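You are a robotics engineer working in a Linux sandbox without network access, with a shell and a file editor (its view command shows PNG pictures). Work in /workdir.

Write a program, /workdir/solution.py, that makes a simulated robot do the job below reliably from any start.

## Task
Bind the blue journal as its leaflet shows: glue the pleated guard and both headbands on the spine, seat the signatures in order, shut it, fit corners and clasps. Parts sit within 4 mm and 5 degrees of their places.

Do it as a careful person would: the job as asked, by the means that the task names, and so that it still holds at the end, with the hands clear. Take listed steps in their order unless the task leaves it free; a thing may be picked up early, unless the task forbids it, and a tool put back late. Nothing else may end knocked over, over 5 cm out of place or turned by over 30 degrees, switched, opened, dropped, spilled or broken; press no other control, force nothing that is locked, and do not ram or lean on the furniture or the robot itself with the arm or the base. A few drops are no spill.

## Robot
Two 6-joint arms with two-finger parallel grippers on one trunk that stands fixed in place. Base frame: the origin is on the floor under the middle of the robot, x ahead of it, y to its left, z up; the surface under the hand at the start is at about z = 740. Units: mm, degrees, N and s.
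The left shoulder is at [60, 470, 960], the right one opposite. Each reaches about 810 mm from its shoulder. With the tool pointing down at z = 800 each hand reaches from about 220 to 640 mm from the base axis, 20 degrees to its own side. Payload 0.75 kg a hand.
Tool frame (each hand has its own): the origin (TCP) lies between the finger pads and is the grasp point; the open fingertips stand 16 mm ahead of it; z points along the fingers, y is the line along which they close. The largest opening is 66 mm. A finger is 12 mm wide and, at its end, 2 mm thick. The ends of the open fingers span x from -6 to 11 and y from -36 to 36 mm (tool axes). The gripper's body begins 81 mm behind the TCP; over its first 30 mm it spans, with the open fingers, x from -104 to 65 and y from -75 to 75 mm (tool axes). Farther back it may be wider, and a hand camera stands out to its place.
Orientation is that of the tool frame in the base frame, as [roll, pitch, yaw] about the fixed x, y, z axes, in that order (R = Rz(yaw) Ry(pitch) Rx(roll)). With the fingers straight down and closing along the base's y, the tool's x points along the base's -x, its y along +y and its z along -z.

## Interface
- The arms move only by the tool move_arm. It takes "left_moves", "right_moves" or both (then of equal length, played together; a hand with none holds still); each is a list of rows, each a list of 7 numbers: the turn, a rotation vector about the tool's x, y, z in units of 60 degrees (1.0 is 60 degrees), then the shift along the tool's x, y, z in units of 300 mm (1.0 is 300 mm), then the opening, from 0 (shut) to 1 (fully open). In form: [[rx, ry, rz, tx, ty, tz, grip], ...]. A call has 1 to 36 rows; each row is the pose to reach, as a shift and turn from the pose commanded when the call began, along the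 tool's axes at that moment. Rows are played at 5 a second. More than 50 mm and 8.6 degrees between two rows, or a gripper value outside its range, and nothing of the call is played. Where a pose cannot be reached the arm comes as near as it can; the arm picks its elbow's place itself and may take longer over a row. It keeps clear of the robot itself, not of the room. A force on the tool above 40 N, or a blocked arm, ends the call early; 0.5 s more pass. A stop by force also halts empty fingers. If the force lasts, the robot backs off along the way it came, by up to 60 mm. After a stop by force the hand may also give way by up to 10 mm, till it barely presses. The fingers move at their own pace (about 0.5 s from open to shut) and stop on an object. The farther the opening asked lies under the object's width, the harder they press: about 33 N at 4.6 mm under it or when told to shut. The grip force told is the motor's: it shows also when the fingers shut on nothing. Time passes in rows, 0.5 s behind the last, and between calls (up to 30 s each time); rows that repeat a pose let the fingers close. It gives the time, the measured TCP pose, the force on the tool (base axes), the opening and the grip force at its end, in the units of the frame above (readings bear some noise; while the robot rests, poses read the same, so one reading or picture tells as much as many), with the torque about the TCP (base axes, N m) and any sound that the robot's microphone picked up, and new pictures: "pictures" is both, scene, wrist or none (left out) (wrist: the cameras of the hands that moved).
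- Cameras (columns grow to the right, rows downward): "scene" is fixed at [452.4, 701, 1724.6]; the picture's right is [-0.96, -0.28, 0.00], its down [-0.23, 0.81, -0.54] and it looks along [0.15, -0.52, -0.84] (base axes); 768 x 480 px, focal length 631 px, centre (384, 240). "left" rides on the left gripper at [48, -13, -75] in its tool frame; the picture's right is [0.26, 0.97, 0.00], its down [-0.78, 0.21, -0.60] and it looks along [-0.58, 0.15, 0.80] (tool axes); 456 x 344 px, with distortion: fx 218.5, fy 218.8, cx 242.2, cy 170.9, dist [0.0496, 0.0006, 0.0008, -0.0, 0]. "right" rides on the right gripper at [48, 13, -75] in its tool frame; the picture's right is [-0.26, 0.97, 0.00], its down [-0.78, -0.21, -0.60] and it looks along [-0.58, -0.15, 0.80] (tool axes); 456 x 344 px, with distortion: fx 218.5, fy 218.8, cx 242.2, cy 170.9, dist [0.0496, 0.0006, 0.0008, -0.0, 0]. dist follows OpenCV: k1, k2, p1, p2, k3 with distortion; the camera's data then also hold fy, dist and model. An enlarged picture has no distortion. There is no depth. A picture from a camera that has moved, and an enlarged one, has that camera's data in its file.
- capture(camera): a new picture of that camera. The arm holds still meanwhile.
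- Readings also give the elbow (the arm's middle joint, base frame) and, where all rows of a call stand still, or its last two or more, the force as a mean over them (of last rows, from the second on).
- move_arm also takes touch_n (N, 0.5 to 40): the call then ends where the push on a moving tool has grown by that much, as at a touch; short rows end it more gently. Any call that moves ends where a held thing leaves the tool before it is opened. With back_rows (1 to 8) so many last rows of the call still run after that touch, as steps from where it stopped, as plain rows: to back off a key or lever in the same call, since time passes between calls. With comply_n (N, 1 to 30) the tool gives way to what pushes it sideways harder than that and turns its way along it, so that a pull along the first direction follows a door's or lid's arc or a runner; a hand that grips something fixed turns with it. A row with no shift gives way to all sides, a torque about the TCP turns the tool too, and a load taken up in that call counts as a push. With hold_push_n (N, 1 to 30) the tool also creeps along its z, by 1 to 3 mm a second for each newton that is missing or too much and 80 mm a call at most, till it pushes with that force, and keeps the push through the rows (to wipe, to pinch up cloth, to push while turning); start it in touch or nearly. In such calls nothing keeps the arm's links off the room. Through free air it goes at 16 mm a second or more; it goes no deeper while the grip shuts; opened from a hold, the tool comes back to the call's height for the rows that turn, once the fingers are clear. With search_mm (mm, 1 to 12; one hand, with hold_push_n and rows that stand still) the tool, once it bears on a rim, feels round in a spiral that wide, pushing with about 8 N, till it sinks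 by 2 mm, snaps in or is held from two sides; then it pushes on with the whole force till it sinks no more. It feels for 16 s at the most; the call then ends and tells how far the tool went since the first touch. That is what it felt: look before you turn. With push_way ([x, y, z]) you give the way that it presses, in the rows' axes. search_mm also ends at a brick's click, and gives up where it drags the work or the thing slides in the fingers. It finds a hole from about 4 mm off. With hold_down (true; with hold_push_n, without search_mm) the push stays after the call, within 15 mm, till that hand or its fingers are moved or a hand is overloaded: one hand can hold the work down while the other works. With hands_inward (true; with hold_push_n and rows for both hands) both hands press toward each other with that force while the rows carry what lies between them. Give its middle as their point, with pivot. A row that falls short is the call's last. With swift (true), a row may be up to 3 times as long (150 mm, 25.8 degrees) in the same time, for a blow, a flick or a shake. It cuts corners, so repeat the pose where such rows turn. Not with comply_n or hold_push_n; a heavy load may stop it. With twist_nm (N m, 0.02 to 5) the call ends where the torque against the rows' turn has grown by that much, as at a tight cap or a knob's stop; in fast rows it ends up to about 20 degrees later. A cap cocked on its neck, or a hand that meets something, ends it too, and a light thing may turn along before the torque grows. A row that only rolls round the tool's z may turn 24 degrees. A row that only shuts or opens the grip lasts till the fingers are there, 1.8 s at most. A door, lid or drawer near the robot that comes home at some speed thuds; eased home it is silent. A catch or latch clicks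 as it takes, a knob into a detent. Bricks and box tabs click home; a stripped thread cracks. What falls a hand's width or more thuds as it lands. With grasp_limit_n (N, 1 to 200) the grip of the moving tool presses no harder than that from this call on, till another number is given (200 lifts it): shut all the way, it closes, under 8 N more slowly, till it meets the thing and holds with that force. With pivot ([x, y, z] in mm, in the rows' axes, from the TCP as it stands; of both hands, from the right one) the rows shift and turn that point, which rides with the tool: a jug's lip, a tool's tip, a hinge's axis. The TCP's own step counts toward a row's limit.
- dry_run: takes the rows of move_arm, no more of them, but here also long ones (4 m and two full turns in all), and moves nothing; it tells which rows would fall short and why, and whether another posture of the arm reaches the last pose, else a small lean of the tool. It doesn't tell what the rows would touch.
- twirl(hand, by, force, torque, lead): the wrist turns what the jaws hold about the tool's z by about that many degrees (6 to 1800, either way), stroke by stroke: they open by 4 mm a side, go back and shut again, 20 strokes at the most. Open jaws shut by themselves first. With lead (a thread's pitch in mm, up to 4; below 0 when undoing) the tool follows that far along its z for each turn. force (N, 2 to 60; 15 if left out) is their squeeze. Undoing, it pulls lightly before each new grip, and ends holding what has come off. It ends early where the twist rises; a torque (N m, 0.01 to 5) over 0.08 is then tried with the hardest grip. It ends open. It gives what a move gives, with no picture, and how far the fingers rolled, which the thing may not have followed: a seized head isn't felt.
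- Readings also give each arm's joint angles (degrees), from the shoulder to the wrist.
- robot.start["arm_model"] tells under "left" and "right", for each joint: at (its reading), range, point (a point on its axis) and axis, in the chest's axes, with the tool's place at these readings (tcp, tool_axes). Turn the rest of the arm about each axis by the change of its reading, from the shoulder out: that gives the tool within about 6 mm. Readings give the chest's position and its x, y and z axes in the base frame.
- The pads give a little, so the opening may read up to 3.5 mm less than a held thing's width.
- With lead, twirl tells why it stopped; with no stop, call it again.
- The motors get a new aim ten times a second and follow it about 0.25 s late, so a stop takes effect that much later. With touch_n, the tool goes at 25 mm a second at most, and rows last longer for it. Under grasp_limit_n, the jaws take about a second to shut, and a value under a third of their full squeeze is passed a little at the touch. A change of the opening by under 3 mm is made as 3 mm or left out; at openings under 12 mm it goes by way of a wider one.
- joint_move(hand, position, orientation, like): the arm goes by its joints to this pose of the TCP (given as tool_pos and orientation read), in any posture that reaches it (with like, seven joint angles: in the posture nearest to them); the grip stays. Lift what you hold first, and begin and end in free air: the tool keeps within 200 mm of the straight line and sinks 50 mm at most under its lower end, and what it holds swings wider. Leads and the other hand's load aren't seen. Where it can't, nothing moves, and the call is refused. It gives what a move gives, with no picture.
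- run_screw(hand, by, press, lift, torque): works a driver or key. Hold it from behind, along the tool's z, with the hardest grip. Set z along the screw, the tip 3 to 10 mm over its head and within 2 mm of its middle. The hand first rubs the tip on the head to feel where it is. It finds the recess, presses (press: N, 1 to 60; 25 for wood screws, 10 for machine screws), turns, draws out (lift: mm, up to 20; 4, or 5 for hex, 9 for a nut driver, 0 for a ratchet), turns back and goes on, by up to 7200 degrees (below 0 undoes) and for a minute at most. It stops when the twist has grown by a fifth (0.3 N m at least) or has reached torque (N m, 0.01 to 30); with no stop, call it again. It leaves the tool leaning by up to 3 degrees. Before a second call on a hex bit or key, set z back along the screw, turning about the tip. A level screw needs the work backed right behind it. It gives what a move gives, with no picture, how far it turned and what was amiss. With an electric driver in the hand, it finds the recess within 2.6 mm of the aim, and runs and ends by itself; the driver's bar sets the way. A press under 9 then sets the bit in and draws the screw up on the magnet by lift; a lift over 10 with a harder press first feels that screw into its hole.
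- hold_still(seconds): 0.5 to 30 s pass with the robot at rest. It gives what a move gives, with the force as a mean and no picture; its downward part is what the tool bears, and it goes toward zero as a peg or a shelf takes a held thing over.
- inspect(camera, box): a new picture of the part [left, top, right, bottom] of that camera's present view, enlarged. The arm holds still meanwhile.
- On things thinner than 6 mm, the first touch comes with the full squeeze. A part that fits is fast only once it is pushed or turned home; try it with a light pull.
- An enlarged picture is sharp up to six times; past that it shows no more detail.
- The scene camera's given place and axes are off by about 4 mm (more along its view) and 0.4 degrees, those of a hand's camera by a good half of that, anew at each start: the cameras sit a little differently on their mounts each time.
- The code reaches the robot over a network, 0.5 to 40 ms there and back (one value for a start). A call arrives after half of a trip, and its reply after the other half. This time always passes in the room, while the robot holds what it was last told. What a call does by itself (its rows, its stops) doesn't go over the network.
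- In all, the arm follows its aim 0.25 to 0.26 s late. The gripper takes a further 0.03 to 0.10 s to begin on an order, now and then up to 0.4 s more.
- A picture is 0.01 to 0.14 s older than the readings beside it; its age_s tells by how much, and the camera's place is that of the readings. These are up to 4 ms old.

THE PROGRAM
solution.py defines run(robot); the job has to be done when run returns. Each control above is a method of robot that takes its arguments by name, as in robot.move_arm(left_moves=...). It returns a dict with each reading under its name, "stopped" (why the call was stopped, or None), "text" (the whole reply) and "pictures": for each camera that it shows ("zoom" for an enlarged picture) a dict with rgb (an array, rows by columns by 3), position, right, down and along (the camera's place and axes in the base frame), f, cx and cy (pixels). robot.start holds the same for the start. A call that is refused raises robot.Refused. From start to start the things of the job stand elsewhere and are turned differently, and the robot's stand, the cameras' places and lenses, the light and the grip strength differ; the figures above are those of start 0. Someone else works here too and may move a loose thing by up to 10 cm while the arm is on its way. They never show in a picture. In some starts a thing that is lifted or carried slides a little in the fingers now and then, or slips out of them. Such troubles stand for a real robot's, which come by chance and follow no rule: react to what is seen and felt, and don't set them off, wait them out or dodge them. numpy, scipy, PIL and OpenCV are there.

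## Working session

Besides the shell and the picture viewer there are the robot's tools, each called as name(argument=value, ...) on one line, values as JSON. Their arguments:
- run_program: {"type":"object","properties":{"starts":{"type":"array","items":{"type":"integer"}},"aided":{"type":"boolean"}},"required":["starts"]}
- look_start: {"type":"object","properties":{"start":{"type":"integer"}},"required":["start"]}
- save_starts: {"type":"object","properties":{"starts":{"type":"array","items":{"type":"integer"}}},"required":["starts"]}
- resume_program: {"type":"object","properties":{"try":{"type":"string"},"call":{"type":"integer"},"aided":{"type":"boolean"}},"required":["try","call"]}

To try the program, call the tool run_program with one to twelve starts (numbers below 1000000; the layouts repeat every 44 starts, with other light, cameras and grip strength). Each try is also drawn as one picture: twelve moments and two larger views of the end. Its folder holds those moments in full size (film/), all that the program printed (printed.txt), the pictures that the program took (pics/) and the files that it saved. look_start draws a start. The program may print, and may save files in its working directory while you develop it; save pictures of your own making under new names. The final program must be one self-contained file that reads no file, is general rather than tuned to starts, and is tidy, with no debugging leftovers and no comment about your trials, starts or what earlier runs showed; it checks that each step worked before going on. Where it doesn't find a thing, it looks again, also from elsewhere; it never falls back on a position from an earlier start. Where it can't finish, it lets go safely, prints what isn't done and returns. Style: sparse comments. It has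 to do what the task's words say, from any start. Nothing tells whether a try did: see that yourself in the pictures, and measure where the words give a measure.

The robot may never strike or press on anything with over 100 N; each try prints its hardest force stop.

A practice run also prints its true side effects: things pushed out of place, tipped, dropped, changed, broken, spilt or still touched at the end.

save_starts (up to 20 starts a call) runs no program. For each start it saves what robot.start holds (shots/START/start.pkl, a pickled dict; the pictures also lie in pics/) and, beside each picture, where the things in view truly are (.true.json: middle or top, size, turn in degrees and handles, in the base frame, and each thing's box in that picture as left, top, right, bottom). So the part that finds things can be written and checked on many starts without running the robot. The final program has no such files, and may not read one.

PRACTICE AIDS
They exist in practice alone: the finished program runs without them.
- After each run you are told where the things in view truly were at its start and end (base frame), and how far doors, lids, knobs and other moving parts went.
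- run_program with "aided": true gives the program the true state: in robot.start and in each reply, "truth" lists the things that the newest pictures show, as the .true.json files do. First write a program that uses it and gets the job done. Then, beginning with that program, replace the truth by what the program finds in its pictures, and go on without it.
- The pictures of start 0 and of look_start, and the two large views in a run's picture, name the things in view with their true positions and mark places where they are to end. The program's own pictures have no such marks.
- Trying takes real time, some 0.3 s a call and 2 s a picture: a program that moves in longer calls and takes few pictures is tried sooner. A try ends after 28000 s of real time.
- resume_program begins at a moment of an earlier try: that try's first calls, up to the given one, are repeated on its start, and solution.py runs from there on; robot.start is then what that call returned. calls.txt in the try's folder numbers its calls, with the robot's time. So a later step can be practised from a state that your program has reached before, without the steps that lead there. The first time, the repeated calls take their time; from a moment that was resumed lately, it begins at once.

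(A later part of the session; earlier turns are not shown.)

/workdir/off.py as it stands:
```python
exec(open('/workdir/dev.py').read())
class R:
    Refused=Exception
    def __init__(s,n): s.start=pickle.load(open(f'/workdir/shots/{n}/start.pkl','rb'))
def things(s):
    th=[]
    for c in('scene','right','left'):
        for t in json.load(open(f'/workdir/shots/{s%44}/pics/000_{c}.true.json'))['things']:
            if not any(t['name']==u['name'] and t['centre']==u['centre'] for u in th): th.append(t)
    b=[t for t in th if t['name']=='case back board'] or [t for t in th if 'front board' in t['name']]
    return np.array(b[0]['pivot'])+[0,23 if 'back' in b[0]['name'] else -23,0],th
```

run_program(starts=[2,4,14,16,17,25,28,31], aided=true)

```text
start 2: the program ran to its end; ended at 28 s after 51 calls; force stops 0; side effects: none; picture: runs/032_start2/film.png
truly, at the start (base frame, mm): pleated guard middle [336.0, -61.0, 757.0], turned -177.0 degrees; striped headband middle [630.0, -282.0, 754.0], turned 166.0 degrees; striped headband middle [510.0, -234.0, 756.0], turned 59.0 degrees; red tabbed signature middle [492.0, 289.0, 800.0], turned -90.0 degrees; yellow tabbed signature middle [492.0, 213.0, 800.0], turned -90.0 degrees; green tabbed signature middle [492.0, 365.0, 800.0], turned -90.0 degrees; blue tabbed signature middle [492.0, 251.0, 800.0], turned -90.0 degrees; purple tabbed signature middle [492.0, 327.0, 800.0], turned -90.0 degrees; brass corner middle [441.0, -270.0, 776.0], turned -90.0 degrees; brass corner middle [373.0, -270.0, 776.0], turned 90.0 degrees; brass corner middle [441.0, -330.0, 776.0], turned -90.0 degrees; brass corner middle [373.0, -330.0, 776.0], turned 90.0 degrees; brass clasp middle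 [407.0, -185.0, 760.0], turned -86.0 degrees; brass clasp middle [357.0, -185.0, 760.0], turned -95.0 degrees; case back board middle [502.0, -64.0, 772.0], turned to -0.0 degrees (shut 90.0, open 0.0); blue journal case middle [502.0, 15.0, 772.0], turned -90.0 degrees
truly, at the end (base frame, mm): pleated guard middle [336.0, -61.0, 757.0], turned -177.0 degrees; striped headband middle [630.0, -282.0, 754.0], turned 166.0 degrees; striped headband middle [510.0, -234.0, 756.0], turned 59.0 degrees; red tabbed signature middle [492.0, 289.0, 800.0], turned -90.0 degrees; yellow tabbed signature middle [492.0, 213.0, 800.0], turned -90.0 degrees; green tabbed signature middle [492.0, 365.0, 800.0], turned -90.0 degrees; blue tabbed signature middle [492.0, 251.0, 800.0], turned -90.0 degrees; purple tabbed signature middle [492.0, 327.0, 800.0], turned -90.0 degrees; brass corner middle [441.0, -270.0, 776.0], turned -90.0 degrees; brass corner middle [373.0, -270.0, 776.0], turned 90.0 degrees; brass corner middle [441.0, -330.0, 776.0], turned -90.0 degrees; brass corner middle [373.0, -330.0, 776.0], turned 90.0 degrees; brass clasp middle [407.0, -185.0, 760.0], turned -86.0 degrees; brass clasp middle [357.0, -185.0, 760.0], turned -95.0 degrees; case front board middle [502.0, 94.0, 772.0], turned to -0.0 degrees (shut 90.0, open 0.0); blue journal case middle [502.0, 15.0, 772.0], turned -90.0 degrees
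truly, parts that move: case back board turns from 90 (shut) to 0 (open) degrees: -0 at the start, -0 to -0 on the way, -0 at the end; case front board turns from 90 (shut) to 0 (open) degrees: -0 at the start, -0 to -0 on the way, -0 at the end

start 4: the program crashed; ended at 10 s after 20 calls; force stops 0; side effects: none; picture: runs/032_start4/film.png
truly, at the start (base frame, mm): pleated guard middle [527.0, -70.0, 757.0], turned -88.0 degrees; striped headband middle [499.0, -185.0, 756.0], turned 135.0 degrees; striped headband middle [534.0, -141.0, 756.0], turned -148.0 degrees; red tabbed signature middle [492.0, 389.0, 800.0], turned -90.0 degrees; yellow tabbed signature middle [492.0, 313.0, 800.0], turned -90.0 degrees; green tabbed signature middle [492.0, 465.0, 800.0], turned -90.0 degrees; blue tabbed signature middle [492.0, 351.0, 800.0], turned -90.0 degrees; purple tabbed signature middle [492.0, 427.0, 800.0], turned -90.0 degrees; brass corner middle [441.0, -170.0, 776.0], turned -90.0 degrees; brass corner middle [373.0, -170.0, 776.0], turned 90.0 degrees; brass corner middle [441.0, -230.0, 776.0], turned -90.0 degrees; brass corner middle [373.0, -230.0, 776.0], turned 90.0 degrees; brass clasp middle [407.0, -85.0, 760.0], turned -86.0 degrees; brass clasp middle [345.0, -103.0, 756.0], turned -27.0 degrees; case front board middle [502.0, 194.0, 772.0], turned to -0.0 degrees (shut 90.0, open 0.0); case back board middle [502.0, 36.0, 772.0], turned to -0.0 degrees (shut 90.0, open 0.0)
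truly, at the end (base frame, mm): pleated guard middle [527.0, -70.0, 757.0], turned -88.0 degrees; striped headband middle [499.0, -185.0, 756.0], turned 135.0 degrees; striped headband middle [534.0, -141.0, 756.0], turned -148.0 degrees; red tabbed signature middle [492.0, 389.0, 800.0], turned -90.0 degrees; yellow tabbed signature middle [492.0, 313.0, 800.0], turned -90.0 degrees; green tabbed signature middle [492.0, 465.0, 800.0], turned -90.0 degrees; blue tabbed signature middle [492.0, 351.0, 800.0], turned -90.0 degrees; purple tabbed signature middle [492.0, 427.0, 800.0], turned -90.0 degrees; brass corner middle [441.0, -170.0, 776.0], turned -90.0 degrees; brass corner middle [373.0, -170.0, 776.0], turned 90.0 degrees; brass corner middle [441.0, -230.0, 776.0], turned -90.0 degrees; brass corner middle [373.0, -230.0, 776.0], turned 90.0 degrees; brass clasp middle [407.0, -85.0, 760.0], turned -86.0 degrees; brass clasp middle [345.0, -103.0, 756.0], turned -27.0 degrees; nozzle glue bottle middle [567.0, -220.0, 813.0], turned -90.0 degrees; black collar middle [595.0, -465.0, 746.0], turned -90.0 degrees
truly, parts that move: case front board turns from 90 (shut) to 0 (open) degrees: -0 at the start, -0 to -0 on the way, -0 at the end; case back board turns from 90 (shut) to 0 (open) degrees: -0 at the start, -0 to -0 on the way, -0 at the end
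Traceback (most recent call last):
  File "solution.py", line 1330, in run
    T=alltruth(b.robot);t=[t for t in T if 'case' in t['name'] and ' board' in t['name']][0]
                          ~~~~~~~~~~~~~~~~~~~~~~~~~~~~~~~~~~~~~~~~~~~~~~~~~~~~~~~~~~~~~~~^^^
IndexError: list index out of range

start 14: the program ran to its end; ended at 29 s after 52 calls; force stops 0; side effects: none; picture: runs/032_start14/film.png
truly, at the start (base frame, mm): pleated guard middle [477.0, -70.0, 757.0], turned -88.0 degrees; striped headband middle [332.0, -253.0, 756.0], turned -174.0 degrees; striped headband middle [419.0, -295.0, 744.0], turned -33.0 degrees; red tabbed signature middle [442.0, 389.0, 800.0], turned -90.0 degrees; yellow tabbed signature middle [442.0, 313.0, 800.0], turned -90.0 degrees; green tabbed signature middle [442.0, 465.0, 800.0], turned -90.0 degrees; blue tabbed signature middle [442.0, 351.0, 800.0], turned -90.0 degrees; purple tabbed signature middle [442.0, 427.0, 800.0], turned -90.0 degrees; brass corner middle [391.0, -170.0, 776.0], turned -90.0 degrees; brass corner middle [323.0, -170.0, 776.0], turned 90.0 degrees; brass corner middle [391.0, -230.0, 776.0], turned -90.0 degrees; brass corner middle [323.0, -230.0, 776.0], turned 90.0 degrees; brass clasp middle [357.0, -85.0, 760.0], turned -86.0 degrees; brass clasp middle [307.0, -85.0, 760.0], turned -95.0 degrees; case back board middle [452.0, 36.0, 772.0], turned to -0.0 degrees (shut 90.0, open 0.0); blue journal case middle [452.0, 115.0, 772.0], turned -90.0 degrees
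truly, at the end (base frame, mm): pleated guard middle [477.0, -70.0, 757.0], turned -88.0 degrees; striped headband middle [332.0, -253.0, 756.0], turned -174.0 degrees; striped headband middle [419.0, -295.0, 744.0], turned -33.0 degrees; red tabbed signature middle [442.0, 389.0, 800.0], turned -90.0 degrees; yellow tabbed signature middle [442.0, 313.0, 800.0], turned -90.0 degrees; green tabbed signature middle [442.0, 465.0, 800.0], turned -90.0 degrees; blue tabbed signature middle [442.0, 351.0, 800.0], turned -90.0 degrees; purple tabbed signature middle [442.0, 427.0, 800.0], turned -90.0 degrees; brass corner middle [391.0, -170.0, 776.0], turned -90.0 degrees; brass corner middle [323.0, -170.0, 776.0], turned 90.0 degrees; brass corner middle [391.0, -230.0, 776.0], turned -90.0 degrees; brass corner middle [323.0, -230.0, 776.0], turned 90.0 degrees; brass clasp middle [357.0, -85.0, 760.0], turned -86.0 degrees; brass clasp middle [307.0, -85.0, 760.0], turned -95.0 degrees; case front board middle [452.0, 194.0, 772.0], turned to -0.0 degrees (shut 90.0, open 0.0); nozzle glue bottle middle [517.0, -220.0, 813.0], turned -90.0 degrees
truly, parts that move: case back board turns from 90 (shut) to 0 (open) degrees: -0 at the start, -0 to -0 on the way, -0 at the end; case front board turns from 90 (shut) to 0 (open) degrees: -0 at the start, -0 to -0 on the way, -0 at the end

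start 16: the program ran to its end; ended at 29 s after 54 calls; force stops 0; side effects: none; picture: runs/032_start16/film.png
truly, at the start (base frame, mm): pleated guard middle [577.0, -70.0, 757.0], turned -88.0 degrees; striped headband middle [687.0, -156.0, 752.0], turned -19.0 degrees; striped headband middle [688.0, -204.0, 752.0], turned -31.0 degrees; red tabbed signature middle [542.0, 389.0, 800.0], turned -90.0 degrees; yellow tabbed signature middle [542.0, 313.0, 800.0], turned -90.0 degrees; green tabbed signature middle [542.0, 465.0, 800.0], turned -90.0 degrees; blue tabbed signature middle [542.0, 351.0, 800.0], turned -90.0 degrees; purple tabbed signature middle [542.0, 427.0, 800.0], turned -90.0 degrees; brass corner middle [491.0, -170.0, 776.0], turned -90.0 degrees; brass corner middle [423.0, -170.0, 776.0], turned 90.0 degrees; brass corner middle [491.0, -230.0, 776.0], turned -90.0 degrees; brass corner middle [423.0, -230.0, 776.0], turned 90.0 degrees; brass clasp middle [457.0, -85.0, 760.0], turned -86.0 degrees; brass clasp middle [407.0, -85.0, 760.0], turned -95.0 degrees; case front board middle [552.0, 194.0, 772.0], turned to -0.0 degrees (shut 90.0, open 0.0); case back board middle [552.0, 36.0, 772.0], turned to -0.0 degrees (shut 90.0, open 0.0)
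truly, at the end (base frame, mm): pleated guard middle [577.0, -70.0, 757.0], turned -88.0 degrees; striped headband middle [687.0, -156.0, 752.0], turned -19.0 degrees; striped headband middle [688.0, -204.0, 752.0], turned -31.0 degrees; red tabbed signature middle [542.0, 389.0, 800.0], turned -90.0 degrees; yellow tabbed signature middle [542.0, 313.0, 800.0], turned -90.0 degrees; green tabbed signature middle [542.0, 465.0, 800.0], turned -90.0 degrees; blue tabbed signature middle [542.0, 351.0, 800.0], turned -90.0 degrees; purple tabbed signature middle [542.0, 427.0, 800.0], turned -90.0 degrees; brass corner middle [491.0, -170.0, 776.0], turned -90.0 degrees; brass corner middle [423.0, -170.0, 776.0], turned 90.0 degrees; brass corner middle [491.0, -230.0, 776.0], turned -90.0 degrees; brass corner middle [423.0, -230.0, 776.0], turned 90.0 degrees; brass clasp middle [457.0, -85.0, 760.0], turned -86.0 degrees; brass clasp middle [407.0, -85.0, 760.0], turned -95.0 degrees; case front board middle [552.0, 194.0, 772.0], turned to -0.0 degrees (shut 90.0, open 0.0); blue journal case middle [552.0, 115.0, 772.0], turned -90.0 degrees
truly, parts that move: case front board turns from 90 (shut) to 0 (open) degrees: -0 at the start, -0 to -0 on the way, -0 at the end; case back board turns from 90 (shut) to 0 (open) degrees: -0 at the start, -0 to -0 on the way, -0 at the end

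start 17: the program ran to its end; ended at 32 s after 49 calls; force stops 0; side effects: none; picture: runs/032_start17/film.png
truly, at the start (base frame, mm): pleated guard middle [362.0, -33.0, 757.0], turned 166.0 degrees; striped headband middle [344.0, -301.0, 756.0], turned -161.0 degrees; striped headband middle [627.0, -236.0, 755.0], turned 180.0 degrees; red tabbed signature middle [492.0, 289.0, 800.0], turned -90.0 degrees; yellow tabbed signature middle [492.0, 213.0, 800.0], turned -90.0 degrees; green tabbed signature middle [492.0, 365.0, 800.0], turned -90.0 degrees; blue tabbed signature middle [492.0, 251.0, 800.0], turned -90.0 degrees; purple tabbed signature middle [492.0, 327.0, 800.0], turned -90.0 degrees; brass corner middle [441.0, -270.0, 776.0], turned -90.0 degrees; brass corner middle [373.0, -270.0, 776.0], turned 90.0 degrees; brass corner middle [441.0, -330.0, 776.0], turned -90.0 degrees; brass corner middle [373.0, -330.0, 776.0], turned 90.0 degrees; brass clasp middle [530.0, -178.0, 760.0], turned 164.0 degrees; brass clasp middle [357.0, -185.0, 760.0], turned -95.0 degrees; case front board middle [502.0, 94.0, 772.0], turned to -0.0 degrees (shut 90.0, open 0.0); blue journal case middle [502.0, 15.0, 772.0], turned -90.0 degrees
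truly, at the end (base frame, mm): pleated guard middle [362.0, -33.0, 757.0], turned 166.0 degrees; striped headband middle [344.0, -301.0, 756.0], turned -161.0 degrees; striped headband middle [627.0, -236.0, 755.0], turned 180.0 degrees; red tabbed signature middle [492.0, 289.0, 800.0], turned -90.0 degrees; yellow tabbed signature middle [492.0, 213.0, 800.0], turned -90.0 degrees; green tabbed signature middle [492.0, 365.0, 800.0], turned -90.0 degrees; blue tabbed signature middle [492.0, 251.0, 800.0], turned -90.0 degrees; purple tabbed signature middle [492.0, 327.0, 800.0], turned -90.0 degrees; brass corner middle [441.0, -270.0, 776.0], turned -90.0 degrees; brass corner middle [373.0, -270.0, 776.0], turned 90.0 degrees; brass corner middle [441.0, -330.0, 776.0], turned -90.0 degrees; brass corner middle [373.0, -330.0, 776.0], turned 90.0 degrees; brass clasp middle [530.0, -178.0, 760.0], turned 164.0 degrees; brass clasp middle [357.0, -185.0, 760.0], turned -95.0 degrees; case front board middle [502.0, 94.0, 772.0], turned to -0.0 degrees (shut 90.0, open 0.0); blue journal case middle [502.0, 15.0, 772.0], turned -90.0 degrees
truly, parts that move: case front board turns from 90 (shut) to 0 (open) degrees: -0 at the start, -0 to -0 on the way, -0 at the end; case back board turns from 90 (shut) to 0 (open) degrees: -0 at the start, -0 to -0 on the way, -0 at the end

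start 25: the program ran to its end; ended at 30 s after 53 calls; force stops 0; side effects: none; picture: runs/032_start25/film.png
truly, at the start (base frame, mm): pleated guard middle [325.0, 27.0, 754.0], turned 2.0 degrees; striped headband middle [464.0, -310.0, 756.0], turned -146.0 degrees; striped headband middle [489.0, -200.0, 756.0], turned -9.0 degrees; red tabbed signature middle [492.0, 339.0, 800.0], turned -90.0 degrees; yellow tabbed signature middle [492.0, 263.0, 800.0], turned -90.0 degrees; green tabbed signature middle [492.0, 415.0, 800.0], turned -90.0 degrees; blue tabbed signature middle [492.0, 301.0, 800.0], turned -90.0 degrees; purple tabbed signature middle [492.0, 377.0, 800.0], turned -90.0 degrees; brass corner middle [441.0, -220.0, 776.0], turned -90.0 degrees; brass corner middle [373.0, -220.0, 776.0], turned 90.0 degrees; brass corner middle [441.0, -280.0, 776.0], turned -90.0 degrees; brass corner middle [373.0, -280.0, 776.0], turned 90.0 degrees; brass clasp middle [489.0, -133.0, 760.0], turned -102.0 degrees; brass clasp middle [401.0, -131.0, 760.0], turned 155.0 degrees; case back board middle [502.0, -14.0, 772.0], turned to -0.0 degrees (shut 90.0, open 0.0); case front board middle [502.0, 144.0, 772.0], turned to -0.0 degrees (shut 90.0, open 0.0)
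truly, at the end (base frame, mm): pleated guard middle [325.0, 27.0, 754.0], turned 2.0 degrees; striped headband middle [464.0, -310.0, 756.0], turned -146.0 degrees; striped headband middle [489.0, -200.0, 756.0], turned -9.0 degrees; red tabbed signature middle [492.0, 339.0, 800.0], turned -90.0 degrees; yellow tabbed signature middle [492.0, 263.0, 800.0], turned -90.0 degrees; green tabbed signature middle [492.0, 415.0, 800.0], turned -90.0 degrees; blue tabbed signature middle [492.0, 301.0, 800.0], turned -90.0 degrees; purple tabbed signature middle [492.0, 377.0, 800.0], turned -90.0 degrees; brass corner middle [441.0, -220.0, 776.0], turned -90.0 degrees; brass corner middle [373.0, -220.0, 776.0], turned 90.0 degrees; brass corner middle [441.0, -280.0, 776.0], turned -90.0 degrees; brass corner middle [373.0, -280.0, 776.0], turned 90.0 degrees; brass clasp middle [489.0, -133.0, 760.0], turned -102.0 degrees; brass clasp middle [401.0, -131.0, 760.0], turned 155.0 degrees; case front board middle [502.0, 144.0, 772.0], turned to -0.0 degrees (shut 90.0, open 0.0); blue journal case middle [502.0, 65.0, 772.0], turned -90.0 degrees
truly, parts that move: case back board turns from 90 (shut) to 0 (open) degrees: -0 at the start, -0 to -0 on the way, -0 at the end; case front board turns from 90 (shut) to 0 (open) degrees: -0 at the start, -0 to -0 on the way, -0 at the end

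start 28: the program crashed; ended at 12 s after 20 calls; force stops 0; side effects: none; picture: runs/032_start28/film.png
truly, at the start (base frame, mm): pleated guard middle [680.0, -150.0, 756.0], turned 175.0 degrees; striped headband middle [700.0, -281.0, 748.0], turned -92.0 degrees; red tabbed signature middle [542.0, 289.0, 800.0], turned -90.0 degrees; yellow tabbed signature middle [542.0, 213.0, 800.0], turned -90.0 degrees; green tabbed signature middle [542.0, 365.0, 800.0], turned -90.0 degrees; blue tabbed signature middle [542.0, 251.0, 800.0], turned -90.0 degrees; purple tabbed signature middle [542.0, 327.0, 800.0], turned -90.0 degrees; brass corner middle [491.0, -270.0, 776.0], turned -90.0 degrees; brass corner middle [423.0, -270.0, 776.0], turned 90.0 degrees; brass corner middle [491.0, -330.0, 776.0], turned -90.0 degrees; brass corner middle [423.0, -330.0, 776.0], turned 90.0 degrees; brass clasp middle [466.0, -188.0, 760.0], turned 104.0 degrees; brass clasp middle [407.0, -185.0, 760.0], turned -95.0 degrees; case back board middle [552.0, -64.0, 772.0], turned to -0.0 degrees (shut 90.0, open 0.0); blue journal case middle [552.0, 15.0, 772.0], turned -90.0 degrees; binding board middle [532.0, 15.0, 767.0], turned -90.0 degrees
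truly, at the end (base frame, mm): pleated guard middle [680.0, -150.0, 756.0], turned 175.0 degrees; striped headband middle [433.0, -365.0, 756.0], turned 38.0 degrees; striped headband middle [700.0, -281.0, 748.0], turned -92.0 degrees; red tabbed signature middle [542.0, 289.0, 800.0], turned -90.0 degrees; yellow tabbed signature middle [542.0, 213.0, 800.0], turned -90.0 degrees; green tabbed signature middle [542.0, 365.0, 800.0], turned -90.0 degrees; blue tabbed signature middle [542.0, 251.0, 800.0], turned -90.0 degrees; purple tabbed signature middle [542.0, 327.0, 800.0], turned -90.0 degrees; brass corner middle [491.0, -270.0, 776.0], turned -90.0 degrees; brass corner middle [423.0, -270.0, 776.0], turned 90.0 degrees; brass corner middle [491.0, -330.0, 776.0], turned -90.0 degrees; brass corner middle [423.0, -330.0, 776.0], turned 90.0 degrees; brass clasp middle [466.0, -188.0, 760.0], turned 104.0 degrees; brass clasp middle [407.0, -185.0, 760.0], turned -95.0 degrees; nozzle glue bottle middle [617.0, -320.0, 813.0], turned -90.0 degrees
truly, parts that move: case back board turns from 90 (shut) to 0 (open) degrees: -0 at the start, -0 to -0 on the way, -0 at the end
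Traceback (most recent call last):
  File "solution.py", line 1330, in run
    T=alltruth(b.robot);t=[t for t in T if 'case' in t['name'] and ' board' in t['name']][0]
                          ~~~~~~~~~~~~~~~~~~~~~~~~~~~~~~~~~~~~~~~~~~~~~~~~~~~~~~~~~~~~~~~^^^
IndexError: list index out of range

start 31: the program ran to its end; ended at 29 s after 51 calls; force stops 0; side effects: none; picture: runs/032_start31/film.png
truly, at the start (base frame, mm): pleated guard middle [527.0, -120.0, 757.0], turned -88.0 degrees; striped headband middle [330.0, -331.0, 744.0], turned -50.0 degrees; striped headband middle [496.0, -334.0, 753.0], turned 98.0 degrees; red tabbed signature middle [492.0, 339.0, 800.0], turned -90.0 degrees; yellow tabbed signature middle [492.0, 263.0, 800.0], turned -90.0 degrees; green tabbed signature middle [492.0, 415.0, 800.0], turned -90.0 degrees; blue tabbed signature middle [492.0, 301.0, 800.0], turned -90.0 degrees; purple tabbed signature middle [492.0, 377.0, 800.0], turned -90.0 degrees; brass corner middle [441.0, -220.0, 776.0], turned -90.0 degrees; brass corner middle [373.0, -220.0, 776.0], turned 90.0 degrees; brass corner middle [441.0, -280.0, 776.0], turned -90.0 degrees; brass corner middle [373.0, -280.0, 776.0], turned 90.0 degrees; brass clasp middle [407.0, -135.0, 760.0], turned -86.0 degrees; brass clasp middle [357.0, -135.0, 760.0], turned -95.0 degrees; case back board middle [502.0, -14.0, 772.0], turned to -0.0 degrees (shut 90.0, open 0.0); case front board middle [502.0, 144.0, 772.0], turned to -0.0 degrees (shut 90.0, open 0.0)
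truly, at the end (base frame, mm): pleated guard middle [527.0, -120.0, 757.0], turned -88.0 degrees; striped headband middle [330.0, -331.0, 744.0], turned -50.0 degrees; striped headband middle [496.0, -334.0, 753.0], turned 98.0 degrees; red tabbed signature middle [492.0, 339.0, 800.0], turned -90.0 degrees; yellow tabbed signature middle [492.0, 263.0, 800.0], turned -90.0 degrees; green tabbed signature middle [492.0, 415.0, 800.0], turned -90.0 degrees; blue tabbed signature middle [492.0, 301.0, 800.0], turned -90.0 degrees; purple tabbed signature middle [492.0, 377.0, 800.0], turned -90.0 degrees; brass corner middle [441.0, -220.0, 776.0], turned -90.0 degrees; brass corner middle [373.0, -220.0, 776.0], turned 90.0 degrees; brass corner middle [441.0, -280.0, 776.0], turned -90.0 degrees; brass corner middle [373.0, -280.0, 776.0], turned 90.0 degrees; brass clasp middle [407.0, -135.0, 760.0], turned -86.0 degrees; brass clasp middle [357.0, -135.0, 760.0], turned -95.0 degrees; case front board middle [502.0, 144.0, 772.0], turned to -0.0 degrees (shut 90.0, open 0.0); blue journal case middle [502.0, 65.0, 772.0], turned -90.0 degrees
truly, parts that move: case back board turns from 90 (shut) to 0 (open) degrees: -0 at the start, -0 to -0 on the way, -0 at the end; case front board turns from 90 (shut) to 0 (open) degrees: -0 at the start, -0 to -0 on the way, -0 at the end
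```

```bash
cd /workdir && wc -l src/*.py dbg.py e.py e_old.py off.py && cat build.sh
```

```text
   79 src/a_geom.py
  396 src/b_fit.py
   80 src/c_models.py
   45 src/d_kin.py
  265 src/e_hand.py
  200 src/f_bench.py
  153 src/g_grasp.py
  101 dbg.py
   22 e.py
   63 e_old.py
   11 off.py
 1415 total
#!/bin/bash
cd /workdir; cat src/[a-y]_*.py "$@" > solution.py; python3 -m py_compile solution.py
```

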